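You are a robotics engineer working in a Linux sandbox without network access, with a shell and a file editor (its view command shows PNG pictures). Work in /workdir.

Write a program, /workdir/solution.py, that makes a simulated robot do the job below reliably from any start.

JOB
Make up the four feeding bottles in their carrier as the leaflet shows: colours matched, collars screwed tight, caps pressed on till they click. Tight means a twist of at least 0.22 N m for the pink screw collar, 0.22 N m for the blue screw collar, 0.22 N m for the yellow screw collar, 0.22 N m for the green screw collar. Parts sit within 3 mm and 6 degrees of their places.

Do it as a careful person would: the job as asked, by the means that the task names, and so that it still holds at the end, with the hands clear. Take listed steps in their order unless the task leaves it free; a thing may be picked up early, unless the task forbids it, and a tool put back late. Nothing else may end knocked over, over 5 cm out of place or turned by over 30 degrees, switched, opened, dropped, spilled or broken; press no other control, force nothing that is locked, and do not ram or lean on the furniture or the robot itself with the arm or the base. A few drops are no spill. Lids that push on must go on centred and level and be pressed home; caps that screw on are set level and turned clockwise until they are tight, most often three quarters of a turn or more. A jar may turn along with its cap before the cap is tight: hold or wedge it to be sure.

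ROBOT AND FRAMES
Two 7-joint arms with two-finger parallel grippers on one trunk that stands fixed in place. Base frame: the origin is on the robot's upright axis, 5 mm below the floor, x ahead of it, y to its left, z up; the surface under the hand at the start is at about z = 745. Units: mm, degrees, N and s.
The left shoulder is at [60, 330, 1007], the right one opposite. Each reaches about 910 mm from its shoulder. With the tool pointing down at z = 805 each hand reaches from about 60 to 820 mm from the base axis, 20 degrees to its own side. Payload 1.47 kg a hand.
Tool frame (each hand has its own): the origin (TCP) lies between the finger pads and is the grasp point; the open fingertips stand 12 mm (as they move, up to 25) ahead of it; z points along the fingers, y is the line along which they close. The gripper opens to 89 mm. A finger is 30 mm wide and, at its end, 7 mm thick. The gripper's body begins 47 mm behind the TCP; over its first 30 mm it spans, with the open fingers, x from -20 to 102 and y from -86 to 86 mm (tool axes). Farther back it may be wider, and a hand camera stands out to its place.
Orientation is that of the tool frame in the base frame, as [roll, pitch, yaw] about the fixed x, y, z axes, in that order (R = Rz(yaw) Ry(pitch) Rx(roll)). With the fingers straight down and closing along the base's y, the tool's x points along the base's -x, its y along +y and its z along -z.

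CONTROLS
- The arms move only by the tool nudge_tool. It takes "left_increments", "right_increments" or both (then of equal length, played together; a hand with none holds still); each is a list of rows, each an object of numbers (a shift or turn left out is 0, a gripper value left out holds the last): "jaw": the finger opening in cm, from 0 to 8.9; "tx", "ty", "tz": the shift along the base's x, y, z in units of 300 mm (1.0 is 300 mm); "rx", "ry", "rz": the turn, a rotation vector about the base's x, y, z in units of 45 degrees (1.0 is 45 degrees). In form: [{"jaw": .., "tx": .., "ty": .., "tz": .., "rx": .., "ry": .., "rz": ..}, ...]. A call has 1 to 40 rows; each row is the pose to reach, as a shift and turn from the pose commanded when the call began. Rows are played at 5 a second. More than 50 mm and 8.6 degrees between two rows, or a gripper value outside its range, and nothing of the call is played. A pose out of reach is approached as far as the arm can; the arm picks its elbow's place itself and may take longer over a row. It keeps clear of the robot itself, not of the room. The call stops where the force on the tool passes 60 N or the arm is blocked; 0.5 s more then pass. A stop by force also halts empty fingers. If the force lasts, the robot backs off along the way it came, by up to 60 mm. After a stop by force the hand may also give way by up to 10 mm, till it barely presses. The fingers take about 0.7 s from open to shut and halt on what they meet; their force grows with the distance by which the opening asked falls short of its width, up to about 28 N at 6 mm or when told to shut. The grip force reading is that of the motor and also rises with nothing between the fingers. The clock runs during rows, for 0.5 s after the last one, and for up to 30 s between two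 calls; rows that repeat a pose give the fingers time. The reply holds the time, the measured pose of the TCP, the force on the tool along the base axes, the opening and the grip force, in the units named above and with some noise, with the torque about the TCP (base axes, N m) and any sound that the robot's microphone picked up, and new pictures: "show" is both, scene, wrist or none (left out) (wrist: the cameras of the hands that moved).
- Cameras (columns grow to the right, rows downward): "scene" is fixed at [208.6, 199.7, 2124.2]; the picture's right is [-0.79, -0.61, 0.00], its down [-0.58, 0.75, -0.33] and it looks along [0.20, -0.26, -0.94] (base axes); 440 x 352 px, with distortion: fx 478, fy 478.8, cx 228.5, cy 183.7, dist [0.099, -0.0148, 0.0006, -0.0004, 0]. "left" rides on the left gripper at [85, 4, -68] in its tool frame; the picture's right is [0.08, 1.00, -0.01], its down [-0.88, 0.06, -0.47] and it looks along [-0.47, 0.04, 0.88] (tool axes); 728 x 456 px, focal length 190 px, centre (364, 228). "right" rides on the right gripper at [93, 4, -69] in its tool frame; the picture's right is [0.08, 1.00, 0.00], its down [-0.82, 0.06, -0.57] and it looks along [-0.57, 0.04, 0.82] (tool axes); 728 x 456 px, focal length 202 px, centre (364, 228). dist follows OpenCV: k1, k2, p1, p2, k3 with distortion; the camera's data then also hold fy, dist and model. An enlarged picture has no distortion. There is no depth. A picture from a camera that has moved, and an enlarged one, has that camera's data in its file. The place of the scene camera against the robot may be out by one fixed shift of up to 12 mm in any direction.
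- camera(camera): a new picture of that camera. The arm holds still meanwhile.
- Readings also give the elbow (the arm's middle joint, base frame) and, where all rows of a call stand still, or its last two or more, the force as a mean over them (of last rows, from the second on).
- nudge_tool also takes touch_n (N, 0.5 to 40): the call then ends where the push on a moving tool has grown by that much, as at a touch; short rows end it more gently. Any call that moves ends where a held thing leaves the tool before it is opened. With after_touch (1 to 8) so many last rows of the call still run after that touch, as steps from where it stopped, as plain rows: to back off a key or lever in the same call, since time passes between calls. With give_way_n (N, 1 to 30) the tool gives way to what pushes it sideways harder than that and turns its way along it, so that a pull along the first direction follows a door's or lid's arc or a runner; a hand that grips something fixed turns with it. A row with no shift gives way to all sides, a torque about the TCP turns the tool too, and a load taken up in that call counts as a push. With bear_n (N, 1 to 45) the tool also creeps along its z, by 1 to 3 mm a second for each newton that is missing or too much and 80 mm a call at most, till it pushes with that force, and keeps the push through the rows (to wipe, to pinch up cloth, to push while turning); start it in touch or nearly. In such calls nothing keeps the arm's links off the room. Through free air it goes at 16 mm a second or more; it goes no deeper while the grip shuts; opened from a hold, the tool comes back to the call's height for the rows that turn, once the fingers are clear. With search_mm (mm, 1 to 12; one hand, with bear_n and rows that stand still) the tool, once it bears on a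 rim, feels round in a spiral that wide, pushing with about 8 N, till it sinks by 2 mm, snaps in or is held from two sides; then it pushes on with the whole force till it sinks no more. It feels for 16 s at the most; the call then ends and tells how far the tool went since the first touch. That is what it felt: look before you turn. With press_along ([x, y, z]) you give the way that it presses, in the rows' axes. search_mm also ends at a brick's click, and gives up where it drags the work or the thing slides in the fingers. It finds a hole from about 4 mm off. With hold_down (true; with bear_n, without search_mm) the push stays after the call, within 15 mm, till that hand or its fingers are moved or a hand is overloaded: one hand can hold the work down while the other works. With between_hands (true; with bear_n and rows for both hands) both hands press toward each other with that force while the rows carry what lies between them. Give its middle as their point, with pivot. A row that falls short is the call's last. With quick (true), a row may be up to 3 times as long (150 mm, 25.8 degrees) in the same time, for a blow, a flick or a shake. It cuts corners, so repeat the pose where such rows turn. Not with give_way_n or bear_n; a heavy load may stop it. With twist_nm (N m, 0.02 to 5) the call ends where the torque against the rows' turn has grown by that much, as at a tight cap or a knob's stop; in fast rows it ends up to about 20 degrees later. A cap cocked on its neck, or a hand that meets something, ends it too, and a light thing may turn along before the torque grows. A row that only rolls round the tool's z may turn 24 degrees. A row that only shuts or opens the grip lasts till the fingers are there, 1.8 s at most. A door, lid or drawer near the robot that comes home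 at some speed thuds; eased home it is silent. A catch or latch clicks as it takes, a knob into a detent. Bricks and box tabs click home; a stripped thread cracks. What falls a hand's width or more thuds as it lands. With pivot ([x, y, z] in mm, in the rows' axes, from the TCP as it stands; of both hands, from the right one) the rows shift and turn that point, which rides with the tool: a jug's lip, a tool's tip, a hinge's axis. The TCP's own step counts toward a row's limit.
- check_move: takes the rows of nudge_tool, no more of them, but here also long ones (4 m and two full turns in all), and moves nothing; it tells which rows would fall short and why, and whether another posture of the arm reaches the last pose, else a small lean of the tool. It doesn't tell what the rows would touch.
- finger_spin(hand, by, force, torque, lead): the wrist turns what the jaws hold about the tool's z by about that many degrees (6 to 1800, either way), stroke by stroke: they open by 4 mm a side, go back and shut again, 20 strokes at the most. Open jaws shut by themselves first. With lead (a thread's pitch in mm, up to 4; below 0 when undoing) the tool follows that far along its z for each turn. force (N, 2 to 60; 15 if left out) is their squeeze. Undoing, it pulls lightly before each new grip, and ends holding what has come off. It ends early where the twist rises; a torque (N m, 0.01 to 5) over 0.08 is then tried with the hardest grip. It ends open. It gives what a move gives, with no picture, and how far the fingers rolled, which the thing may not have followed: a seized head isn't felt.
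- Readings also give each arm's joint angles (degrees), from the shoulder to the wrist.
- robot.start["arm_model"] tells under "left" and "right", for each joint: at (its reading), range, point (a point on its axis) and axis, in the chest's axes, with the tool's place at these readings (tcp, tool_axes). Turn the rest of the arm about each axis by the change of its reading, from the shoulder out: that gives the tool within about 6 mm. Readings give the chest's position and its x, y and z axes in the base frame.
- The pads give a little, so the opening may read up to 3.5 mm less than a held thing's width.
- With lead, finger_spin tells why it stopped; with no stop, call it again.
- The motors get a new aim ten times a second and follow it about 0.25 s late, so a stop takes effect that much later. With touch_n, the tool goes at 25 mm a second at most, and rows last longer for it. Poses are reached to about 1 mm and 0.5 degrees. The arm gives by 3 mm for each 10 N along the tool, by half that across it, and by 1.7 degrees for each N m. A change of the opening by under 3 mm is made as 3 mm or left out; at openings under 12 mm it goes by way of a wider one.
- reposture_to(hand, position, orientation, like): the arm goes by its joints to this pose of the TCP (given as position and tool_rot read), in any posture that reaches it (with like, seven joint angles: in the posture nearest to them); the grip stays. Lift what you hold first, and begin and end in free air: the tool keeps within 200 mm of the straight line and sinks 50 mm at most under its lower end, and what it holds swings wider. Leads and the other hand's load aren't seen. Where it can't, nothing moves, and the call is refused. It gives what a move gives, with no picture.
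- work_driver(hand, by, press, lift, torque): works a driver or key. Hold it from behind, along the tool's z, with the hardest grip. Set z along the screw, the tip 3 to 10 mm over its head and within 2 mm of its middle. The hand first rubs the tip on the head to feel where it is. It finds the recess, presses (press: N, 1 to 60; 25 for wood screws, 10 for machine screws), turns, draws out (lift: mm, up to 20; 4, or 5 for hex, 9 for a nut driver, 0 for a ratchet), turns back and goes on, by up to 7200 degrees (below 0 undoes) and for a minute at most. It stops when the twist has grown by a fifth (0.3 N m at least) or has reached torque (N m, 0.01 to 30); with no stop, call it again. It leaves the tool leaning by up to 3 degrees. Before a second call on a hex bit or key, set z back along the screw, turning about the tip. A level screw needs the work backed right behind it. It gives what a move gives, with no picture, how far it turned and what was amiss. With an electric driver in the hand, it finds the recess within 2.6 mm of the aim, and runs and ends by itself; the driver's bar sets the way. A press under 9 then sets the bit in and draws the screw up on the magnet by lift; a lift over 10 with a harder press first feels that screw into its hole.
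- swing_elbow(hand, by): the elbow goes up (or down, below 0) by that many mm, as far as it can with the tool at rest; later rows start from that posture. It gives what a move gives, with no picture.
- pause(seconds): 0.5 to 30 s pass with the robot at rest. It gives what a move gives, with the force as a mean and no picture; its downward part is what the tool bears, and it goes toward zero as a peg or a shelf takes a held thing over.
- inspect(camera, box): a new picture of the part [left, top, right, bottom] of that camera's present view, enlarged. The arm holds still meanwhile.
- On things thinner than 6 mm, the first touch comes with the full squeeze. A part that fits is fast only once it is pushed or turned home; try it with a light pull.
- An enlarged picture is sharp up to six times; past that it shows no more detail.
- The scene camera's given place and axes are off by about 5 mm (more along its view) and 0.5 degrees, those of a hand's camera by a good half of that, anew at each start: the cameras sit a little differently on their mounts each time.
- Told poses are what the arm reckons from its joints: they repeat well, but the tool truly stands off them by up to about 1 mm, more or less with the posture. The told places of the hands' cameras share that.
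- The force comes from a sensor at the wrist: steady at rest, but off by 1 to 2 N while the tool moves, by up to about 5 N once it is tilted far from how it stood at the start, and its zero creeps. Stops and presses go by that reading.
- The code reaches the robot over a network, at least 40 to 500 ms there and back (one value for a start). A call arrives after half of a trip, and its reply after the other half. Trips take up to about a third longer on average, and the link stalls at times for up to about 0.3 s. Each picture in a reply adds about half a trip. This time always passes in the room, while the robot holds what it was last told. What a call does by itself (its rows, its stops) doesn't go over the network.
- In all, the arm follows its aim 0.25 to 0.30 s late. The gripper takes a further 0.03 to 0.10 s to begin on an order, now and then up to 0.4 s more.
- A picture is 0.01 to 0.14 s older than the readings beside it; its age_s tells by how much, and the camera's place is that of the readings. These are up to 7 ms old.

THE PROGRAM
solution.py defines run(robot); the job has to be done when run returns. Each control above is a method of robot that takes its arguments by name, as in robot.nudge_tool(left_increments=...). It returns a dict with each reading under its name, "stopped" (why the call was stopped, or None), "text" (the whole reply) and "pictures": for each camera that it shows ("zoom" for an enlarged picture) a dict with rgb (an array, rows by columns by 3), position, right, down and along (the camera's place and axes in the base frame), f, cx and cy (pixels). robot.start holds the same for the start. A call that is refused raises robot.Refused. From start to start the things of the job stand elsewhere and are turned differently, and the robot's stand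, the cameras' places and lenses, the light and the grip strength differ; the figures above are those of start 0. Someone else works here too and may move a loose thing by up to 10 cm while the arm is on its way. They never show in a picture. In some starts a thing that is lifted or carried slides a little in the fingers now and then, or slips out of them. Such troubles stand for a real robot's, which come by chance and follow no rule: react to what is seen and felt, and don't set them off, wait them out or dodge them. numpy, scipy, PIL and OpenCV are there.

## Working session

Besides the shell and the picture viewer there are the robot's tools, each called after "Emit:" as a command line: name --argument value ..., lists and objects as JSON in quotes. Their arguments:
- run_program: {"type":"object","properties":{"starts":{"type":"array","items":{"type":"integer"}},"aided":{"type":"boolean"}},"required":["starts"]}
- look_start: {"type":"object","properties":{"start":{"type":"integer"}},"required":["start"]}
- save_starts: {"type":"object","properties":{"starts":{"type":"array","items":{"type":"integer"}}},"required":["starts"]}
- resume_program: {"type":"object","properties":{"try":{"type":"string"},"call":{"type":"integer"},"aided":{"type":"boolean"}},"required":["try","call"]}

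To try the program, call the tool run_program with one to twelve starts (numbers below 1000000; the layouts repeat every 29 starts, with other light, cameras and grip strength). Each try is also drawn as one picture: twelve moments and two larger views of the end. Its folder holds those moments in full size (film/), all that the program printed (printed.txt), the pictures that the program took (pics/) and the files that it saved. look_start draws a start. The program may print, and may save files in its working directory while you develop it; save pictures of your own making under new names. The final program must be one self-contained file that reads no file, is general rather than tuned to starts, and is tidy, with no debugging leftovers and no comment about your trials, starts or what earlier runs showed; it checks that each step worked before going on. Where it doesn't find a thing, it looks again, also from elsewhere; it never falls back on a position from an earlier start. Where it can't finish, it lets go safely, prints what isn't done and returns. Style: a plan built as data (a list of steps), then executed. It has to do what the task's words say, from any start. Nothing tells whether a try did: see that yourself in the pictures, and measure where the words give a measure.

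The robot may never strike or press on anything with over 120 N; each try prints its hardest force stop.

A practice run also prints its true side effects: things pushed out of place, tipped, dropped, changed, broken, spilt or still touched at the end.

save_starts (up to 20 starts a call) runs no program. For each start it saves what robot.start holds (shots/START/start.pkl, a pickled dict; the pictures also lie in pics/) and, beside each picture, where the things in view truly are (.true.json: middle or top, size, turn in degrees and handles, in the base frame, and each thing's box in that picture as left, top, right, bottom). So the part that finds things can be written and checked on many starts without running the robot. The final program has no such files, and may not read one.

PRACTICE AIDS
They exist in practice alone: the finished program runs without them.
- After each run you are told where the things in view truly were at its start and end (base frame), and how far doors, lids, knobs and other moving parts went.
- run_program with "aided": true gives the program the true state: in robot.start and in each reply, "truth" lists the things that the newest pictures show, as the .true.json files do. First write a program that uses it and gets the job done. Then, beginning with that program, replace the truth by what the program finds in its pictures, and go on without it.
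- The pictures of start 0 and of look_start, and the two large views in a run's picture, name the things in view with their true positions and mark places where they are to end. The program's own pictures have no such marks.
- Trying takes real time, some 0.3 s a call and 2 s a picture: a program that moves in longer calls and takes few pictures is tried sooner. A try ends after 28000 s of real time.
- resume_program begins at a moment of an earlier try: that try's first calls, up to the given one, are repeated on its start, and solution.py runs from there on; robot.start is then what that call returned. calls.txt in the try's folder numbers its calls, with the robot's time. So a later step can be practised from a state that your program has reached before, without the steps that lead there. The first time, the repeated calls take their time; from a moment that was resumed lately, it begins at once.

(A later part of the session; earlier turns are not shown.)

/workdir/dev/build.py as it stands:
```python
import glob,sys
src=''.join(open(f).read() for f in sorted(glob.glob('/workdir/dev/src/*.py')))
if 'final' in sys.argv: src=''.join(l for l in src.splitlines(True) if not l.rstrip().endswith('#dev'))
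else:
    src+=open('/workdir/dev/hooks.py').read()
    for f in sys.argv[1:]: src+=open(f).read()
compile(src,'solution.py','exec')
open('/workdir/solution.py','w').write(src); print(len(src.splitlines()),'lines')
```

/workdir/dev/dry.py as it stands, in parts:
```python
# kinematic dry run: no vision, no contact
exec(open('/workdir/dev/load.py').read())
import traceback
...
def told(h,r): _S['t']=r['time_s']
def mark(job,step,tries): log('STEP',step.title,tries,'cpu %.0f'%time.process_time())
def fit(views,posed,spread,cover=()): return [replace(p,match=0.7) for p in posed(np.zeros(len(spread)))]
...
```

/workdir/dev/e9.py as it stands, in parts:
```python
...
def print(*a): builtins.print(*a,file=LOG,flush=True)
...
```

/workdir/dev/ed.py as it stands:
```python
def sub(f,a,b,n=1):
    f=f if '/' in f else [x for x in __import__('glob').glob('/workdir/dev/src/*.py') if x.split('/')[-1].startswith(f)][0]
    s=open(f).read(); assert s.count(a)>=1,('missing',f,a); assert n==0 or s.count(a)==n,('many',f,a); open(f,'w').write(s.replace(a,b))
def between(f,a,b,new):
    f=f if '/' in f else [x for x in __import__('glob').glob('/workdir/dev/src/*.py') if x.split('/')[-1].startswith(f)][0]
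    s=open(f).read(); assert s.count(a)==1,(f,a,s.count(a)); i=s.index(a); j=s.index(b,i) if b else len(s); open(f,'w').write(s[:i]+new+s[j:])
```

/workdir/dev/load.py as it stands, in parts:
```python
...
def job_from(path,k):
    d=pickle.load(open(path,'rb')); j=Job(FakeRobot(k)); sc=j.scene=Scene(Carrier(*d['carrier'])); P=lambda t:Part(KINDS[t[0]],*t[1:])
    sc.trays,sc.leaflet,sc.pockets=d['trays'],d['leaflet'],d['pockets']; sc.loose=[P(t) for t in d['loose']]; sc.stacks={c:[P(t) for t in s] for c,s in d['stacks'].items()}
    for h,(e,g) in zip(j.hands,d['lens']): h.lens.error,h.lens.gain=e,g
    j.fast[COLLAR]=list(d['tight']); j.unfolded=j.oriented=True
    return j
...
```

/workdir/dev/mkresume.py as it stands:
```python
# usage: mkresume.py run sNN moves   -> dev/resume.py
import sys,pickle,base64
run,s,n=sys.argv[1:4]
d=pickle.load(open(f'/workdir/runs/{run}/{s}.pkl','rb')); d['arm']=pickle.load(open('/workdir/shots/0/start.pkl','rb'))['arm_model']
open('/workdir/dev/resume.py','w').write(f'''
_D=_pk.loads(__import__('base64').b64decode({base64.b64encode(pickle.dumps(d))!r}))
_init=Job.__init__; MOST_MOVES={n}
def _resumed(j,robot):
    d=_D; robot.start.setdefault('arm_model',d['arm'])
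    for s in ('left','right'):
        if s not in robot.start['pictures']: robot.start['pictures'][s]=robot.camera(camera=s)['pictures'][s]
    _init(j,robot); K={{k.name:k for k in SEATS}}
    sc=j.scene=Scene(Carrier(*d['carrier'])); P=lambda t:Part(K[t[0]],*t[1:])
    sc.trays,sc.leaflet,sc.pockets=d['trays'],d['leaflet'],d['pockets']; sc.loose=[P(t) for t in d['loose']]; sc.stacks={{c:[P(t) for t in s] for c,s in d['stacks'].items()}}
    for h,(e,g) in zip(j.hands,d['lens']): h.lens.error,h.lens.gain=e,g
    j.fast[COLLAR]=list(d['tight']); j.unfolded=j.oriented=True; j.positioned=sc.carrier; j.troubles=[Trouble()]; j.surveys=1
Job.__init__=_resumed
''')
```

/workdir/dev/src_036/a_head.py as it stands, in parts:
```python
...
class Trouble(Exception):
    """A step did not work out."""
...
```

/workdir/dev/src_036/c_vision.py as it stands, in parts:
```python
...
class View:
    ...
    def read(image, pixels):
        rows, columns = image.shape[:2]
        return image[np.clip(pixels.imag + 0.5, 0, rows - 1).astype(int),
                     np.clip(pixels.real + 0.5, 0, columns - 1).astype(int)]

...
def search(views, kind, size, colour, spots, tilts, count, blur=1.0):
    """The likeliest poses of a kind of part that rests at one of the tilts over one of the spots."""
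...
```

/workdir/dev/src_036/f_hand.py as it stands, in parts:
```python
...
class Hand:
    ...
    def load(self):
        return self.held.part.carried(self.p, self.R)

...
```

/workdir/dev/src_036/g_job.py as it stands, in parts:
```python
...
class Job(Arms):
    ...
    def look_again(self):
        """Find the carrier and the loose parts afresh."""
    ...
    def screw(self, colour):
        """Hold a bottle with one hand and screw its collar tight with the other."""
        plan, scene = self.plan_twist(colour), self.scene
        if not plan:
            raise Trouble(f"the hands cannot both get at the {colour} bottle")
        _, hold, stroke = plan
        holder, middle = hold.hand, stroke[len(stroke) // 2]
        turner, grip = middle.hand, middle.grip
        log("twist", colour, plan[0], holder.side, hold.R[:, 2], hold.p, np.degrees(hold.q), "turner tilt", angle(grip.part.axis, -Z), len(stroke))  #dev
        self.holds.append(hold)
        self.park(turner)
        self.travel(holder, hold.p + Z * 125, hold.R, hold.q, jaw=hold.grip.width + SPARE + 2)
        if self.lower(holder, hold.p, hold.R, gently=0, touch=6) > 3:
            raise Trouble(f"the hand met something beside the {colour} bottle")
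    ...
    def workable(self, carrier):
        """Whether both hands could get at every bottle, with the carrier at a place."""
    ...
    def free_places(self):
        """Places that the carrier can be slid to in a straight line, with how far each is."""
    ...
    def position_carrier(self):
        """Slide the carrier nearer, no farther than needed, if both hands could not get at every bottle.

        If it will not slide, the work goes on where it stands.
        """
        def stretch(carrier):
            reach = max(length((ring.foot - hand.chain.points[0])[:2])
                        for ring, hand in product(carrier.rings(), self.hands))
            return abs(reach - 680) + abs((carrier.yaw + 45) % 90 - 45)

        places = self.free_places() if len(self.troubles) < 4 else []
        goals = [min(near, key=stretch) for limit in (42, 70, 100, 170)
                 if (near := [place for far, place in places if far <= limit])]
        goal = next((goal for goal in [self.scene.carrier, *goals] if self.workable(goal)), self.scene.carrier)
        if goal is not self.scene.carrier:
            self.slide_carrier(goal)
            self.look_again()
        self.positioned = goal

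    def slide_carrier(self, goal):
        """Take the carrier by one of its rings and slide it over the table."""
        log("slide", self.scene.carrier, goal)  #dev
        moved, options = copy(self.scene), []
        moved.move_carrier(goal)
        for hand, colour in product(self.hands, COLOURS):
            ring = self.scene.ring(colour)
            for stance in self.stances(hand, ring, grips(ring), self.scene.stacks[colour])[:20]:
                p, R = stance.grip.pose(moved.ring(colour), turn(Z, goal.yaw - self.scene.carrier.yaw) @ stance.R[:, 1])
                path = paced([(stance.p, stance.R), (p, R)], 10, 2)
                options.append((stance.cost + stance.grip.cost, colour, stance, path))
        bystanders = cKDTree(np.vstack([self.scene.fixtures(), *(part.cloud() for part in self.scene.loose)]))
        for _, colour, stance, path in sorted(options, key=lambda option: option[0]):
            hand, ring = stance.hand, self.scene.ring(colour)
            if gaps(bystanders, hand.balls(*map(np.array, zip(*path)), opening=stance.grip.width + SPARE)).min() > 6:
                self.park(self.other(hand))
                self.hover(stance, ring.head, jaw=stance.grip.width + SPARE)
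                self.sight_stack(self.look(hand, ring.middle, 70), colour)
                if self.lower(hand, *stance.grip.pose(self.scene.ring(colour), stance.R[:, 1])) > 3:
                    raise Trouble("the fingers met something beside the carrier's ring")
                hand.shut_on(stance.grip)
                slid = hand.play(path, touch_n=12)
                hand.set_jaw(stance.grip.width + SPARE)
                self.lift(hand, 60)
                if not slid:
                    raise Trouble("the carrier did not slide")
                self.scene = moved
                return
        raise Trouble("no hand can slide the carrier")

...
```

```bash
cd /workdir && cat > /tmp/e.py <<'EOF'
exec(open('dev/ed.py').read())
between('g','''        places = self.free_places() if len(self.troubles) < 4 else []''','''    def slide_carrier''','''        goal = start = self.scene.carrier
        with_leeway = all(self.workable(replace(start, centre=start.centre + X * farther)) for farther in (10, 0))
        if not with_leeway and len(self.troubles) < 4:
            places = self.free_places()
            goals = [min(near, key=stretch) for limit in (42, 70, 100, 170)
                     if (near := [place for far, place in places if far <= limit])]
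            goal = next((goal for goal in [*goals[:1], start, *goals[1:]] if self.workable(goal)), start)
        if goal is not start:
            self.slide_carrier(goal)
            self.look_again()
        self.positioned = goal

''')
sub('g','''"""Slide the carrier nearer, no farther than needed, if both hands could not get at every bottle.''','''"""Slide the carrier nearer, no farther than needed, unless both hands can get at every bottle with ease.''')
sub('g','''        if not plan:
            raise Trouble(f"the hands cannot''','''        if not plan:
            self.positioned = None
            raise Trouble(f"the hands cannot''')
EOF
python3 /tmp/e.py; python3 dev/build.py
cat > /tmp/t.py <<'EOF'
exec(open('/workdir/dev/load.py').read())
import re
seen={}
for f in sorted(glob.glob('runs/03[56]_*/s02.pkl')+glob.glob('runs/02[347]_*/s02.pkl')+glob.glob('runs/031_*/s02.pkl'))[::-1]:
    k=int(re.search(r'start(\d+)',f).group(1)); seen.setdefault(k%29,(k,f))
def worst(j,c):
    out=[]; _pt=j.plan_twist
    def pt(col): r=_pt(col); out.append(r and (round(float(r[0]),1),len(r[2]))); return r
    j.plan_twist=pt; ok=j.workable(c); del j.plan_twist; return out[:2]
for n,(k,f) in sorted(seen.items())[int(sys.argv[1])::2]:
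    j=job_from(f,k); c=j.scene.carrier
    if c.centre[0]<560: print(n,c.centre); continue
    j.slide_carrier=lambda g:None; j.look_again=lambda:None; t=time.process_time()
    j.position_carrier(); g=j.positioned; t=time.process_time()-t
    print(n,k,c.centre,'%.0f'%c.yaw,'->',g.centre-c.centre,'%.0f'%(g.yaw-c.yaw),worst(j,g),worst(j,replace(g,centre=g.centre+X*8)),'cpu %.0f'%t,flush=True)
EOF
export OMP_NUM_THREADS=1; (python3 /tmp/t.py 0 > /tmp/a1.txt 2>&1 &); python3 /tmp/t.py 1 > /tmp/a2.txt 2>&1; sleep 45; cat /tmp/a1.txt /tmp/a2.txt | sort -n
```

```text
2121 lines
0 58 [597.03 -91.34 745.43] -17 -> [0. 0. 0.] 0 [(2.6, 8), (3.0, 9)] [(2.6, 8), (3.2, 10)] cpu 8
1 117 [713.1  -65.93 741.93] -14 -> [-40.  10.   0.] 12 [(3.8, 6), (4.5, 6)] [(3.8, 6), (4.5, 6)] cpu 5
2 [527.84  10.85 731.14]
3 [556.01  87.79 742.61]
4 62 [597.05 -50.72 746.14] 21 -> [0. 0. 0.] 0 [(2.9, 8), (2.5, 12)] [(3.1, 9), (2.5, 12)] cpu 8
5 [492.57 118.2  746.92]
6 [536.91  56.04 739.08]
7 94 [578.24  61.54 741.63] 4 -> [0. 0. 0.] 0 [(2.1, 12), (2.9, 10)] [(2.0, 12), (2.9, 10)] cpu 9
8 95 [609.38  -0.52 735.95] 11 -> [0. 0. 0.] 0 [(2.9, 8), (2.6, 10)] [(3.1, 9), (2.9, 8)] cpu 8
9 67 [567.55 149.95 747.66] -0 -> [0. 0. 0.] 0 [(3.2, 10), (2.5, 12)] [(3.2, 10), (2.5, 12)] cpu 8
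10 [509.28 -65.74 746.81]
11 [526.6  -42.11 740.27]
12 [496.34  41.31 746.6 ]
13 [466.09 -15.06 739.38]
14 130 [635.09 103.12 748.34] -1 -> [0. 0. 0.] 0 [(4.1, 6), (2.8, 9)] [(4.5, 6), (3.0, 8)] cpu 7
15 44 [582.2   39.44 735.99] 18 -> [0. 0. 0.] 0 [(2.5, 12), (2.5, 11)] [(2.5, 12), (2.6, 10)] cpu 9
16 132 [694.25 -58.16 734.16] 6 -> [0. 0. 0.] 0 [(4.5, 7), (3.6, 8)] [(5.6, 6), (3.7, 8)] cpu 6
17 [500.58  12.67 742.09]
18 [440.03 108.52 735.83]
19 48 [608.18  60.61 732.42] -6 -> [0. 0. 0.] 0 [(3.1, 9), (2.7, 10)] [(3.4, 9), (2.9, 9)] cpu 9
21 [542.6   18.9  730.24]
22 51 [616.25 -19.41 737.19] -18 -> [0. 0. 0.] 0 [(3.2, 9), (2.8, 8)] [(3.2, 9), (3.0, 9)] cpu 8
23 139 [707.47  92.3  744.81] 25 -> [-40. -10.   0.] -18 [(3.7, 8), (4.1, 6)] [(3.7, 8), (4.1, 6)] cpu 5
24 82 [614.62  79.86 735.91] -3 -> [0. 0. 0.] 0 [(3.3, 10), (2.6, 12)] [(3.4, 9), (2.7, 11)] cpu 8
25 54 [606.89 -71.18 746.44] -18 -> [0. 0. 0.] 0 [(2.6, 12), (3.1, 9)] [(2.9, 9), (3.2, 8)] cpu 8
26 [538.59   7.36 736.01]
27 56 [605.16   3.69 741.33] -27 -> [0. 0. 0.] 0 [(3.3, 8), (2.6, 10)] [(3.9, 7), (2.7, 9)] cpu 8
28 144 [649.59  78.87 747.16] -26 -> [-40. -10.   0.] 24 [(3.1, 11), (2.8, 12)] [(3.2, 11), (2.8, 11)] cpu 5
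```

```bash
cd /workdir && python3 dev/mkresume.py 036_start144 s17 7 && python3 dev/build.py dev/resume.py && awk '$2>806 && $2<816' runs/036_start144/calls.txt | cut -c1-100
```

```text
2134 lines
397 806.8 s nudge_tool
398 808.5 s nudge_tool
399 810.4 s nudge_tool
400 811.5 s pause
401 811.5 s inspect
402 815.8 s nudge_tool
```

Emit:
resume_program --try "036_start144" --call 400

```text
start 144: the program ran to its end; ended at 1331 s after 238 calls; force stops 0; side effects: none; picture: runs/037_start144/film.png
truly, at the start (base frame, mm): bottle carrier middle [650.0, 79.0, 764.0], turned 64.0 degrees; pink feeding bottle middle [769.0, 391.0, 803.0], turned -112.0 degrees; vent tube middle [759.0, 308.0, 787.0], turned -101.0 degrees; latex teat middle [604.0, 356.0, 769.0], turned 36.0 degrees; blue feeding bottle middle [751.0, -304.0, 803.0], turned 102.0 degrees; vent tube middle [665.0, 317.0, 787.0], turned -1.0 degrees; latex teat middle [545.0, 336.0, 769.0], turned -92.0 degrees; yellow feeding bottle middle [694.0, 239.0, 803.0], turned -27.0 degrees; vent tube middle [830.0, -240.0, 760.0], turned 3.0 degrees; latex teat middle [642.0, -224.0, 769.0], turned 81.0 degrees; green feeding bottle middle [797.0, -186.0, 803.0], turned 176.0 degrees; vent tube middle [687.0, -279.0, 787.0], turned -139.0 degrees; latex teat middle [577.0, -282.0, 769.0], turned -127.0 degrees; pink screw collar middle [596.0, -191.0, 762.0], turned -166.0 degrees; teat cap middle [679.0, 376.0, 770.0], turned 85.0 degrees; blue screw collar middle [560.0, 424.0, 762.0], turned -13.0 degrees
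truly, at the end (base frame, mm): bottle carrier middle [609.0, 70.0, 764.0], turned 88.0 degrees; pink feeding bottle middle [565.0, 28.0, 808.0], turned -108.0 degrees; latex teat middle [653.0, 112.0, 879.0], turned 52.0 degrees; blue feeding bottle middle [568.0, 114.0, 808.0], turned 164.0 degrees; vent tube middle [651.0, 25.0, 837.0], turned -6.0 degrees; latex teat middle [651.0, 25.0, 879.0], turned -97.0 degrees; yellow feeding bottle middle [651.0, 25.0, 808.0], turned -11.0 degrees; vent tube middle [653.0, 112.0, 837.0], turned 86.0 degrees; latex teat middle [565.0, 28.0, 879.0], turned -145.0 degrees; green feeding bottle middle [653.0, 112.0, 808.0], turned -118.0 degrees; vent tube middle [565.0, 28.0, 837.0], turned -76.0 degrees; latex teat middle [568.0, 114.0, 879.0], turned -45.0 degrees; pink screw collar middle [596.0, -191.0, 762.0], turned -166.0 degrees; teat cap middle [679.0, 376.0, 770.0], turned 85.0 degrees; blue screw collar middle [560.0, 424.0, 762.0], turned -13.0 degrees; teat cap middle [610.0, 276.0, 770.0], turned -177.0 degrees
screw on the collars: the hands cannot both get at the green bottle
Not done: the pink pocket (no collar, no cap, not screwed tight, not clicked shut)
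Not done: the blue pocket (no collar, no cap, not screwed tight, not clicked shut)
Not done: the green pocket (no cap, not clicked shut)
Not done: the yellow pocket (no cap, not clicked shut)
```

```bash
cd /workdir && awk '$1>250 && $1<330' runs/036_start124/log.txt | cut -c1-170 | head -24; echo; awk '$1>715 && $1<760' runs/036_start132/log.txt | cut -c1-170; echo; awk '$1>645 && $1<670' runs/036_start153/log.txt | cut -c1-170; echo; awk '$1>455 && $1<485' runs/036_start121/log.txt | cut -c1-170; echo;  awk '$1>315 && $1<337' runs/036_start130/log.txt | cut -c1-170; ls runs/036_start124/k02[56]*
```

```text
 254.2 shows bottle pink [652.3 202.8 740.9] tilt 0.1 match 0.72 colour 0.34
 261.5 grasp bottle width 54.4 opening 54.4 force 27.8
 267.5 load [ 0.4  0.6 -0.1] lean 2.2 0.21
 267.5 shows bottle pink [573.3 -58.  876.4] tilt 2.3 match 0.21 colour 0.11
 268.9 TROUBLE stand the bottles in their pockets the bottle is not seen in the fingers
 277.0    short left [660.2 225.1 825.2] [660.9 224.7 856.3] 0.27
 288.3    sag right 21.79 [  5.3 -53.7  25.7 158.   13.   50.2  18.8] [ 29.8 -48.5   4.1 157.9 -13.4  50.3  39.7]
 289.5    swung [ 19.6 -49.7  13.  158.2  -3.   49.1  31.5] [ 0.   0.  -0.3]
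 315.4 carrier again (array([610.4,  -0.8, 736.6]), np.float64(11.09113320128369), np.float64(0.6701753693257108)) (array([610.4,  -0.8, 736.6]), np.float64(11.0899473389

 715.8 top teat yellow [ 0.  -0.4  0.2] tilt 0.1
 715.8 shows teat latex [ 654.4 -111.   858.6] tilt 0.1 match 0.80 colour 0.80
 715.8 STEP 14 put on the teats 0 cpu 110
 715.8 choice 0.40 [554.  258.1 738.2] 0.00 left 12.00 32.18 170 0.15 pink
 725.9 shows teat latex [554.8 257.4 738.3] tilt 0.3 match 0.82 colour 0.59
 737.2 grasp teat width 32.2 opening 28.1 force 1.4
 738.3    told left ['stopped in row 3 (left hand): the held thing left the tool; the commanded pose is now the measured one']
 738.3    short left [556.3 257.1 855.2] [556.  256.9 788.2] 0.25
 744.5 load [-0.8  0.  -0.1] lean 0.1 0.49
 744.5 shows teat latex [602.5   5.9 918. ] tilt 0.3 match 0.49 colour 0.92
 746.5 carrier [695.  -58.5 734.2] 6.4 0.56
 746.5 shows tube teal [643.5 -17.9 793.4] tilt 0.0 match 0.82 colour 0.91
 752.3    short left [645.6 -19.1 890.1] [646.1 -18.8 902.4] 0.22
 752.3 placed teat left 11.6 [ 0.5  0.3 11.6] [-0.3 -1.   0.2]
 755.4    short left [645.6 -19.1 890.1] [645.3 -19.6 902.6] 0.31
 755.4    again [0. 0. 0.] left 11.8
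 759.2    short left [646.5 -19.1 890.1] [646.7 -19.1 902.2] 0.25
 759.2    again [0.9 0.  0. ] left 11.4

 651.4 shows teat latex [473.  315.2 739.7] tilt 0.2 match 0.77 colour 0.94
 661.5 grasp teat width 32.4 opening 28.3 force 0.4
 662.5 TROUBLE put on the teats the fingers missed the teat

 460.1 placed tube left -0.0 [-0.2 -0.1 -0. ] [-0.5 -0.4  0.7]
 465.4 top tube blue [ 0.5 -0.2  0.2] tilt 0.1
 465.4 shows tube teal [547.4  78.3 807.2] tilt 0.1 match 0.74 colour 0.96
 465.4 STEP 10 put in the vent tubes 0 cpu 112
 465.4 choice 0.09 [ 568.  -201.5  751.1] 0.20 right 0.00 22.49 190 0.03 yellow
 476.2    unsteady right [ 0.2 -0.1  0.4]
 480.2 scrutiny [ 570.1 -200.9  790.2] 2.04 0.06 [ 525.4 -178.1  767.4] 72.31 0.15
 480.2 shows tube teal [ 570.  -202.2  751.1] tilt 2.0 match 0.06 colour 0.52
 480.2 TROUBLE put in the vent tubes the tube is not where it was seen

 319.8 top bottle green [0.3 0.2 0.7] tilt 0.4
 319.8 shows bottle green [586.   55.8 759.5] tilt 0.4 match 0.70 colour 0.28
 319.8 STEP 7 put in the vent tubes 0 cpu 68
 319.8 choice 4.79 [853.3 476.3 828.1] 179.19 left 148.00 8.20 170 0.13 green
 335.3 scrutiny [856.1 477.4 788.6] 176.22 0.08 [879.7 431.  780.2] 37.70 0.24
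 335.3 shows tube teal [853.7 478.3 828.4] tilt 176.2 match 0.08 colour 0.00
 335.3 TROUBLE put in the vent tubes the tube is not where it was seen
runs/036_start124/k0254_bottle.jpg
runs/036_start124/k0267_bottle.jpg
```

```bash
cd /workdir && awk '$1>759 && $1<800' runs/036_start132/log.txt | grep -v short | cut -c1-170; awk '$1>662 && $1<790' runs/036_start153/log.txt | grep "grasp\|choice\|placed\|top\|load" | cut -c1-170; grep -h "grasp teat" runs/03[56]_*/log.txt | awk '{print $NF}' | sort -n | uniq -c | paste -s; python3 dev/mont.py a 4 runs/036_start124/k0267_bottle.jpg runs/036_start121/k0480_tube.jpg runs/036_start130/k0335_tube.jpg runs/036_start132/k0744_teat.jpg; cat dev/src/b_parts.py
```

```text
 759.2    again [0.9 0.  0. ] left 11.4
 762.8    again [0.  0.9 0. ] left 11.6
 765.6    again [-0.9  0.   0. ] left 11.6
 768.5    again [-0.  -0.9  0. ] left 11.6
 771.5    again [1.9 0.  0. ] left 11.5
 774.3    again [1.  1.6 0. ] left 11.5
 777.2    again [-0.9  1.6  0. ] left 11.6
 780.1    again [-1.9  0.   0. ] left 11.6
 783.0    again [-1.  -1.6  0. ] left 12.0
 785.9    again [ 1.  -1.6  0. ] left 11.6
 792.2 top teat pink [ 1.3  0.2 -0.1] tilt 0.2
 792.2 shows teat latex [644.8 -17.6 858.3] tilt 0.2 match 0.78 colour 0.82
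 792.2 STEP 15 screw on the collars 0 cpu 112
 792.2 choice 0.91 [655.8 322.1 739.2] 0.00 left 32.00 55.61 180 0.22 green
 798.3 shows collar green [656.  321.9 738.6] tilt 0.2 match 0.70 colour 0.58
 719.3 choice 0.23 [472.6 315.2 739.9] 0.00 left 0.00 32.43 160 0.21 blue
 753.7 grasp teat width 32.4 opening 28.3 force 1.9
 760.0 load [ 0.1 -0.2  0.5] lean 0.5 0.65
 766.2 placed teat left 9.1 [ 0.4 -0.   9.1] [-0.6  0.1  0.3]
 774.5 top teat blue [ 0.1  0.  -0.1] tilt 0.0
 774.5 choice 0.63 [575.6 428.2 739.9] 0.00 left 12.00 56.03 120 0.34 yellow
 787.0 grasp collar width 56.0 opening 56.7 force 27.4
      1 0.1	      1 0.4	      1 0.7	      1 0.8	      1 0.9	      1 1.0	      1 1.2	      1 1.3	      3 1.4	      3 1.5	      1 1.6	      2 1.7	      2 1.8	      4 1.9	      2 2.0	      1 2.1	      2 2.3	      1 2.4	      6 2.5	      1 2.6	      2 2.7	      2 2.8	      1 3.0	      5 3.1	      6 3.2	      1 3.3	      1 3.4	      1 3.6	      1 3.7	      1 4.0	      2 4.1	      2 4.2	      2 4.3	      1 4.4	      2 4.5	      2 6.1	      1 6.3	      2 6.4	      1 7.3	      2 7.6	      1 7.7	      1 8.3	      1 8.7	      1 9.0

# ---------------------------------------------------------------- the parts

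@dataclass(frozen=True)
class Kind:
    """A round part at its nominal size, with z measured from its foot."""
    name: str
    profile: tuple          # (radius, z) round its opaque cross-section, going up on the outside
    core: tuple             # (radius, z) of a circle that shows its colour from any side
    tilts: tuple = ()       # the tilts at which it can lie when it is not upright
    clear: tuple = ()       # (radius, z) up the outside of a see-through portion


BOTTLE = Kind("bottle", ((25.1, 0), (27.35, 2.5), (27.35, 46), (26.3, 46), (24.8, 4)), (26.5, 23), (90, 180),
              ((26.3, 46), (26.4, 85.5), (21.7, 94.5), (21.5, 110), (18.8, 110), (18.8, 100)))
TUBE = Kind("tube", ((0, 0), (3.9, 0), (3.9, 56), (15.5, 56), (17.7, 58.5), (17.7, 61.6), (21.1, 61.6), (21.1, 63.8),
                     (10.9, 63.8), (10.9, 73.5), (9.1, 75.8), (0, 75.8)), (11, 63), (75, 86, 112, 135, 157, 180))
TEAT = Kind("teat", ((12, 0), (20.6, 0), (21.1, 3), (15.8, 3), (15.8, 16.2), (12, 20), (6, 25), (5.3, 27.5),
                     (5.9, 32.6), (4.5, 37.6), (0, 37.6), (0, 20), (12, 15)), (10, 8), (113, 180))
COLLAR = Kind("collar", ((22.7, 0), (27.3, 0), (27.3, 16), (23.7, 16), (23.7, 21.3), (22.4, 23.1),
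                         (16.5, 23.1), (16.6, 22.4), (22.7, 20)), (23, 16), (90, 180))
CAP = Kind("cap", ((24.6, 0), (26.75, 0), (26.75, 17), (21.8, 37), (18.8, 41), (0, 41), (0, 39), (18, 39), (24.6, 17)),
           (14, 22), (90, 107, 180))
RING = Kind("ring", ((28.3, 0), (32.4, 0), (32.4, 25.5), (28.3, 24)), (30.3, 20))
POST = Kind("post", ((4.4, 0), (8, 0), (8, 30), (4.4, 30)), (7, 15))

HUES = {"pink": 340, "blue": 212, "green": 102, "yellow": 45, "latex": 33, "teal": 186}
COLOURS = ("pink", "blue", "green", "yellow")
PLATE, PITCH, TRAY_FLOOR, TRAY_RIM = 10, 46, 4, 12
CARRIER, TRAY, POSTS = (180, 180), (288, 269), ((102, 0), (34, -42))
LEAFLET, LEAFLET_LEAN = (400, 290), 27
SEATS = {BOTTLE: 0, TUBE: 48.2, TEAT: 112, COLLAR: 104, CAP: 115}      # feet above the bottle's foot
PROPPED = (10, 22, 40, 60, 80, 100, 145, 165)                          # tilts of a part that leans on something
TIGHT_SEAT, LEAD = 99, 4.0                                             # of the collar and its thread


@dataclass(eq=False)
class Part:
    kind: Kind
    foot: np.ndarray
    axis: np.ndarray
    size: float
    colour: str = None
    match: float = 0.0      # the share of its outline that the latest pictures showed

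    def at(self, z):
        """The point of its axis at a nominal height above its foot."""
        return self.foot + self.axis * z * self.size

    @property
    def middle(self):
        return self.at(height(self.kind) / 2)

    @property
    def head(self):
        return self.at(height(self.kind))

    @property
    def tilt(self):
        return angle(self.axis, Z)

    @property
    def fallen(self):
        return self.tilt > 20

    def cloud(self):
        return self.foot + skin(self.kind) * self.size @ frame(self.axis).T

    def moved(self, shift, lean=(0, 0)):
        """A copy shifted, and leant about its middle by two angles in degrees."""
        axis = unit(frame(self.axis) @ [*np.radians(lean), 1])
        return replace(self, foot=self.middle + shift - axis * length(self.middle - self.foot), axis=axis)

    def carried(self, p, R):
        """A copy turned by R and then shifted by p."""
        return replace(self, foot=p + R @ self.foot, axis=R @ self.axis)

    def hides(self, points, eye):
        """Which points this part hides from an eye."""
        axes = frame(self.axis) / self.size
        return hidden(self.kind, (points - self.foot) @ axes, (eye - self.foot) @ axes)


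def height(kind):
    return max(z for _, z in kind.profile + kind.clear)


def rest_height(kind, tilt):
    """Nominal height of a part's foot above the floor that it lies on at a tilt."""
    return -min(z * np.cos(np.radians(tilt)) - r * np.sin(np.radians(tilt)) for r, z in kind.profile + kind.clear)


def circle(radius, step):
    return leaning(90, np.linspace(0, 360, int(2 * np.pi * radius / step) + 1, endpoint=False))


@lru_cache(None)
def skin(kind):
    return np.vstack([circle(r, 3) * r + Z * z for line in (kind.profile, kind.clear) if line
                      for r, z in along_line(line, 3)])


@lru_cache(None)
def section(kind):
    """The opaque cross-section as a mask at four cells a millimetre, indexed by z and radius."""
    mask = np.zeros((500, 160), np.uint8)
    cv2.fillPoly(mask, [np.int32(np.round(np.array(kind.profile) * 4 + [0, 4]))], 1)
    return cv2.erode(mask, np.ones((3, 3))) > 0


def hidden(kind, points, eye):
    """Which points lie behind a part as seen from an eye, all in the part's own frame."""
    rays = points[:, None] + unit(eye - points)[:, None] * np.arange(1, 130, 1.2)[:, None]
    z = np.clip(rays[..., 2] * 4 + 4.5, 0, 499).astype(int)
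    r = np.minimum(np.hypot(rays[..., 0], rays[..., 1]) * 4 + 0.5, 159).astype(int)
    return section(kind)[z, r].any(1)


def outline(kind, eye):
    """Points and tangents of the rims and flanks that show to an eye at (x, 0, z) in the part's frame."""
    points, tangents = [], []
    for line in (kind.profile + kind.profile[:2], kind.clear):
        line = np.reshape(line, (-1, 2))
        for before, (r, z), after in zip(line, line[1:], line[2:]):
            runs = unit([(r, z) - before, after - (r, z)])
            ring = circle(r, 2)
            facing = np.outer(ring[:, 0] * eye[0] - r, runs[:, 1]) - runs[:, 0] * (eye[2] - z) > 0
            shows = facing.any(1) & (r > 0) & ((angle(*runs) > 50) | ~facing.all(1))
            points.append(ring[shows] * r + Z * z)
            tangents.append(np.cross(Z, ring[shows]))
            graze = (r + runs[0, 0] * (eye[2] - z) / (runs[0, 1] + 1e-9)) / (eye[0] + 1e-9)
            for side in (1, -1) if abs(graze) < 0.97 else ():
                plane = np.array([[graze, side * np.sqrt(1 - graze ** 2), 0], Z])
                points.append(along_line([before, (r, z)], 1.5)[1:-1] @ plane)
                tangents.append(np.tile(runs[0] @ plane, (len(points[-1]), 1)))
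    points, tangents = np.vstack(points), np.vstack(tangents)
    shown = ~hidden(kind, points, np.asarray(eye, float))
    return points[shown], tangents[shown]


@lru_cache(None)
def outlines(kind):
    """Forty outline points and tangents for every five degrees between the part's axis and the eye."""
    table = []
    for eye in leaning(np.arange(2.5, 185, 5), 0) * 350 + Z * height(kind) / 2:
        points, tangents = outline(kind, np.abs(eye) * [1, 0, np.sign(eye[2])])
        picks = np.linspace(0, len(points) - 1, 40).astype(int)
        table.append((points[picks], tangents[picks]))
    return np.float32(table)
```

View /workdir/pics/a.png

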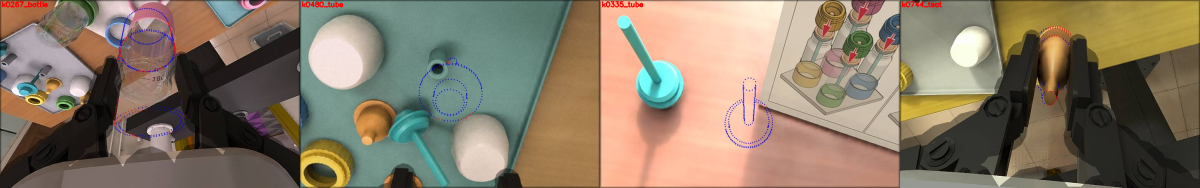

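```bash
cd /workdir && python3 dev/build.py final && cp -r dev/src dev/src_038 && awk 'length>120' solution.py; grep -n "log(\|#dev\|told(\|mark(\|keep(\|open(\|pickle\|truth" solution.py | grep -v "was_told\|step.open"; python3 - <<'EOF'
import ast,re,collections
s=open('/workdir/solution.py').read(); t=ast.parse(s)
names=[n.name for n in ast.walk(t) if isinstance(n,(ast.FunctionDef,ast.ClassDef))]
names+=[x.id for n in t.body if isinstance(n,ast.Assign) for tg in n.targets for x in ast.walk(tg) if isinstance(x,ast.Name)]
names+=[(a.asname or a.name) for n in t.body if isinstance(n,(ast.Import,ast.ImportFrom)) for a in n.names]
print('unused',[n for n in names if len(re.findall(r'\b'+n+r'\b',s))<2])
for f in ast.walk(t):
    if isinstance(f,ast.FunctionDef):
        st={x.id for x in ast.walk(f) if isinstance(x,ast.Name) and isinstance(x.ctx,ast.Store)}; ld={x.id for x in ast.walk(f) if isinstance(x,ast.Name) and isinstance(x.ctx,ast.Load)}
        if st-ld-{'_'}: print(f.name,st-ld-{'_'})
EOF
grep -n "#" solution.py | cut -c1-150
```

```text
2065 lines
unused []
30:# ---------------------------------------------------------------- geometry
73:# ---------------------------------------------------------------- the parts
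79:    profile: tuple          # (radius, z) round its opaque cross-section, going up on the outside
80:    core: tuple             # (radius, z) of a circle that shows its colour from any side
81:    tilts: tuple = ()       # the tilts at which it can lie when it is not upright
82:    clear: tuple = ()       # (radius, z) up the outside of a see-through portion
103:SEATS = {BOTTLE: 0, TUBE: 48.2, TEAT: 112, COLLAR: 104, CAP: 115}      # feet above the bottle's foot
104:PROPPED = (10, 22, 40, 60, 80, 100, 145, 165)                          # tilts of a part that leans on something
105:TIGHT_SEAT, LEAD = 99, 4.0                                             # of the collar and its thread
115:    match: float = 0.0      # the share of its outline that the latest pictures showed
223:# ---------------------------------------------------------------- seeing
503:    centre: np.ndarray      # on the table
566:# ---------------------------------------------------------------- the robot's own shape
677:# ---------------------------------------------------------------- the work place
853:# ---------------------------------------------------------------- gripping and moving
855:# Bands that the fingers may take: (z that the fingertips reach, z of the band's other end, radius, cost).
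863:ENDS = {TUBE: (56, 75.8, 4.3), COLLAR: (0, 23.1, 5), CAP: (0, 41, 0)}    # faces to pinch, and the radius reached
864:SUNK = {BOTTLE: 26, TUBE: 62}       # how much of a seated part is inside the one below it
866:DROP = 16                           # the most that a part may be left to sink onto its seat
867:SQUEEZE = {TEAT: 4.5, CAP: 3.5}     # how far the jaws may close on parts that a hard grip would put out of round
870:RUN_UP = 45                         # from how far a hand goes along its fingers to a part that has fallen over
871:STAND_OFF = 70                      # how far back a hand is before it takes a part from the other, or after it gave one
872:SPARE = 11                          # how much wider than a part the jaws open
873:LEAST_ROOM = 3                      # the least clearance with which a hand travels
878:    part: Part              # in the tool frame
881:    proud: float = 0.0      # how far above its seat the part has to be let go
1310:# ---------------------------------------------------------------- the job
1314:TIGHT, FIRM = 0.3, 0.5      # twists: the least that is accepted, and what is aimed for
1315:PRESS = 50                  # the hardest push on a cap
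1317:MOST_TROUBLES = 7           # failures in a row after which a pocket is given up
1340:    # ---- finding things
1452:    # ---- choosing
1503:    # ---- taking and placing
1741:    # ---- screwing
1843:    # ---- capping
1884:    # ---- the carrier
1969:    # ---- steps and their retries
2042:    open: object            # tells from a job for which pockets the step's goal does not hold yet
2043:    action: object          # a method of Job that brings the goal nearer
```

```bash
cd /workdir && grep -v '#dev$' dev/src/e_scene.py
```

```text
# ---------------------------------------------------------------- the work place

def own_colour(kind, pocket):
    """The colour of the part of a kind that belongs in a pocket."""
    return {TUBE: "teal", TEAT: "latex", CAP: None}.get(kind, pocket)


def rectangle(sides, step):
    return along_line(np.array([(1, 1, 0), (-1, 1, 0), (-1, -1, 0), (1, -1, 0), (1, 1, 0)]) * [*sides, 0] / 2, step)


def within(points, centre, yaw, sides):
    return (np.abs((points[..., :2] - centre[:2]) @ turn(Z, yaw)[:2, :2]) < np.divide(sides, 2)).all(-1)


def overlap(a, b):
    """Whether two sightings claim the same room."""
    room = 22 if TUBE in (a.kind, b.kind) else 30
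    return min(length(a.middle - b.middle), length(a.at(a.kind.core[1]) - b.at(b.kind.core[1]))) < room


def distinct(parts):
    """The best of each set of sightings that claim the same room."""
    return [part for part in parts if not any(overlap(part, rival) and rival.match > part.match for rival in parts)]


def sits(part, seat):
    """Whether a part is level and down on its seat, or so near it that screwing or pressing does the rest."""
    off = part.at(part.kind.core[1]) - seat.at(part.kind.core[1])
    proud, tilt = {COLLAR: (9, 12), CAP: (5.5, 6)}.get(part.kind, (3, 5))
    return length(off[:2]) < 10 and off[2] < proud and part.tilt < tilt


class Scene:
    """Everything known about the table top."""

    def __init__(self, carrier):
        self.carrier, self.table, self.size = carrier, carrier.centre[2], carrier.size
        self.trays, self.leaflet, self.pockets = [], None, {}
        self.loose, self.doubted = [], []
        self.stacks = {colour: [] for colour in COLOURS}

    def ring(self, colour):
        return replace(self.carrier.rings()[self.pockets[colour]], colour=colour)

    def seat(self, kind, colour):
        """A part as it is to sit in the pocket of a colour."""
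        base = self.ring(colour).foot
        if self.stacks[colour]:
            base[:2] = self.stacks[colour][0].foot[:2]
        return Part(kind, base + Z * SEATS[kind] * self.size, Z, self.size, own_colour(kind, colour))

    def stacked(self, but=None):
        return [part for colour, stack in self.stacks.items() if colour != but for part in stack]

    def move_carrier(self, carrier):
        carrier = replace(carrier, yaw=(carrier.yaw - self.carrier.yaw + 45) % 90 - 45 + self.carrier.yaw,
                          centre=np.r_[carrier.centre[:2], self.table], size=self.size)
        shifts = [new.foot - old.foot for new, old in zip(carrier.rings(), self.carrier.rings())]
        self.stacks = {colour: [part.moved(shifts[self.pockets[colour]]) for part in stack]
                       for colour, stack in self.stacks.items()}
        self.carrier = carrier

    def on_tray(self, points, margin=0):
        return np.any([within(points, *tray, np.multiply(TRAY, self.size) + 2 * margin) for tray in self.trays], 0)

    def on_carrier(self, points):
        return within(points, self.carrier.centre, self.carrier.yaw, np.multiply(CARRIER, self.size))

    def floor(self, points):
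        return self.table + self.size * np.maximum(TRAY_FLOOR * self.on_tray(points), PLATE * self.on_carrier(points))

    def grounded(self, part):
        """A sighting, raised if need be so that it does not reach into what it rests on."""
        points = part.cloud()
        return part.moved(Z * max(0, self.floor(points).min() - points[:, 2].min()))

    def fixtures(self):
        """Points on the trays' rims and posts and on the leaflet."""
        rim = rectangle(TRAY, 3) + Z * TRAY_RIM
        tray = np.vstack([rim, *(skin(POST) + [*post, TRAY_FLOOR] for post in POSTS)]) * self.size
        sheet = grid(np.arange(-LEAFLET[0] / 2 - 8, LEAFLET[0] / 2 + 9, 4), np.arange(0, LEAFLET[1], 4))
        pieces = [(tray, pose) for pose in self.trays] + [(sheet @ [Y, leaning(LEAFLET_LEAN, 0)], self.leaflet)]
        return np.vstack([centre + points @ turn(Z, yaw).T for points, (centre, yaw) in pieces])

    def obstacles(self, but=()):
        parts = [part for part in self.loose + self.stacked() + self.carrier.rings()
                 if not any(part.kind is own.kind and overlap(part, own) for own in but)]
        return cKDTree(np.vstack([self.fixtures(), *(part.cloud() for part in parts)]), compact_nodes=False,
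                       balanced_tree=False)

    def find_fixtures(self, views):
        """Find the trays by their rims, and behind them the leaflet's foot as a pale strip on the coloured table."""
        def draw_paper(view, pixels):
            return np.clip((0.2 - view.read(view.hsv()[1], pixels)) / 0.05, -1, 1)

        cells = np.dstack(np.meshgrid(np.arange(*CHART[0], CELL), np.arange(*CHART[1], CELL)))
        edges = chart(views, self.table + TRAY_RIM * self.size, draw_edges)
        rim = rectangle(TRAY, CELL)[:, :2] * self.size
        found = [stamp_on(edges, rim[1:], -unit(np.diff(rim, axis=0)).dot([1, 1j]) ** 2, np.arange(-50, 50, 1.0),
                          side * (cells[..., 1] - self.carrier.centre[1]) > 60) for side in (1, -1)]
        strip = grid(np.arange(3, 20, CELL), np.arange(-LEAFLET[0] / 2, LEAFLET[0] / 2, CELL))
        beside = grid(np.arange(3, 30, CELL), LEAFLET[0] / 2 + np.arange(6, 90, CELL)) @ [[1, 0.6], [0, 1]]
        points = np.vstack([strip, strip * [-1, 1], beside, beside * [1, -1]])
        self.trays = [(np.r_[place, self.table], yaw) for _, place, yaw in found]
        behind = (cells[..., 0] > np.mean([place[0] for place, _ in self.trays]) + 50) & ~self.on_tray(cells, 10)
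        weights = np.where(np.arange(len(points)) < len(strip), 1.5, -1.0)
        _, place, yaw = stamp_on(chart(views, self.table, draw_paper), points, weights, np.arange(-45, 45, 1.0), behind)
        self.leaflet = np.r_[place, self.table], yaw

    def name_pockets(self, views):
        rings = np.array([core_points(RING, self.size, ring.foot, Z) for ring in self.carrier.rings()])
        shares = [colour_share(views, [view.likeness(colour) for view in views], rings).mean(1) for colour in COLOURS]
        self.pockets = dict(zip(COLOURS, linear_sum_assignment(shares, maximize=True)[1]))

    def sightings(self, views, kind, colour, count):
        """Fitted sightings of a kind of part: upright ones, and while these are too few, lying and propped ones."""
        spots = grid(np.arange(200, 1020, 2.5), np.arange(-720, 720, 2.5), [0])
        spots[:, 2] = self.floor(spots)
        spots = spots[sum(view.trust(spots) for view in views) > 0.15]
        found = []
        for tilts, plain in (((0,), 0.4 if kind is BOTTLE else 0.48), (kind.tilts, 0.31), (PROPPED, 0)):
            for guess in search(views, kind, self.size, colour, spots, tilts, 2 * count + 3):
                near = sorted(views, key=lambda view: -view.trust(guess.middle))[:3]
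                part = refit(near, guess, (2, 2, 2 if guess.tilt else 0.5), 5 if guess.tilt or kind is TUBE else 0.01)
                doubts = sum(old.kind is kind and overlap(old, part) and angle(old.axis, part.axis) < 25
                             for old in self.doubted)
                part.match = np.sqrt(part.match * max(guess.match, 0)) - 0.1 * doubts
                if not any(overlap(part, other) for other in self.stacked()):
                    found.append(self.grounded(part))
            if sum(part.match > plain for part in distinct(found)) >= count:
                break
        return found

    def scrutinise(self, views, part, cover):
        """The best fit to close pictures of all the ways in which a part might lie or lean near a sighting."""
        def merit(seen):
            opaque = replace(seen, kind=replace(seen.kind, clear=()))
            return seen.match * np.sqrt(colour_share(views, maps, opaque.cloud()).mean())

        maps = [view.likeness(part.colour) for view in views]
        spots = part.middle + grid(*[np.arange(-25, 26, 2.5)] * 2, [0])
        spots[:, 2] = self.floor(spots)
        blur = views[0].f / length(views[0].eye - part.middle)
        guesses = search(views, part.kind, self.size, part.colour, spots, range(0, 181, 12), 14, blur)
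        return max((refit(views, guess, (4, 4, 4), 8, cover) for guess in guesses), key=merit)

    def perched(self, views):
        """Add to the stacks what is seen to sit on them, and return what is seen to sit on them badly."""
        found = []
        for colour, stack in self.stacks.items():
            if 0 < len(stack) < len(SEATS):
                seat = self.seat(list(SEATS)[len(stack)], colour)
                near = sorted(views, key=lambda view: -view.trust(seat.middle))[:2]
                part = refit_either(near, seat, ((2, 2, 1), 1), ((4, 4, 5), 8), self.stacked())
                if shows(near, part, 0.7):
                    if sits(part, seat):
                        stack.append(seat)
                    else:
                        found.append(part)
        return found

    def take_stock(self, views, kinds):
        """Find the parts of these kinds that are not known to be in place."""
        found = self.perched(views)
        wanted = Counter((kind, own_colour(kind, colour)) for kind in kinds for colour, stack in self.stacks.items()
                         if kind not in [part.kind for part in stack])
        for (kind, colour), count in wanted.items():
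            found += self.sightings(views, kind, colour, count)
        self.loose = []
        for part in sorted(found, key=lambda part: -part.match):
            if part.match > 0.25 and wanted[part.kind, part.colour] and not any(overlap(part, p) for p in self.loose):
                wanted[part.kind, part.colour] -= 1
                self.loose.append(part)
```

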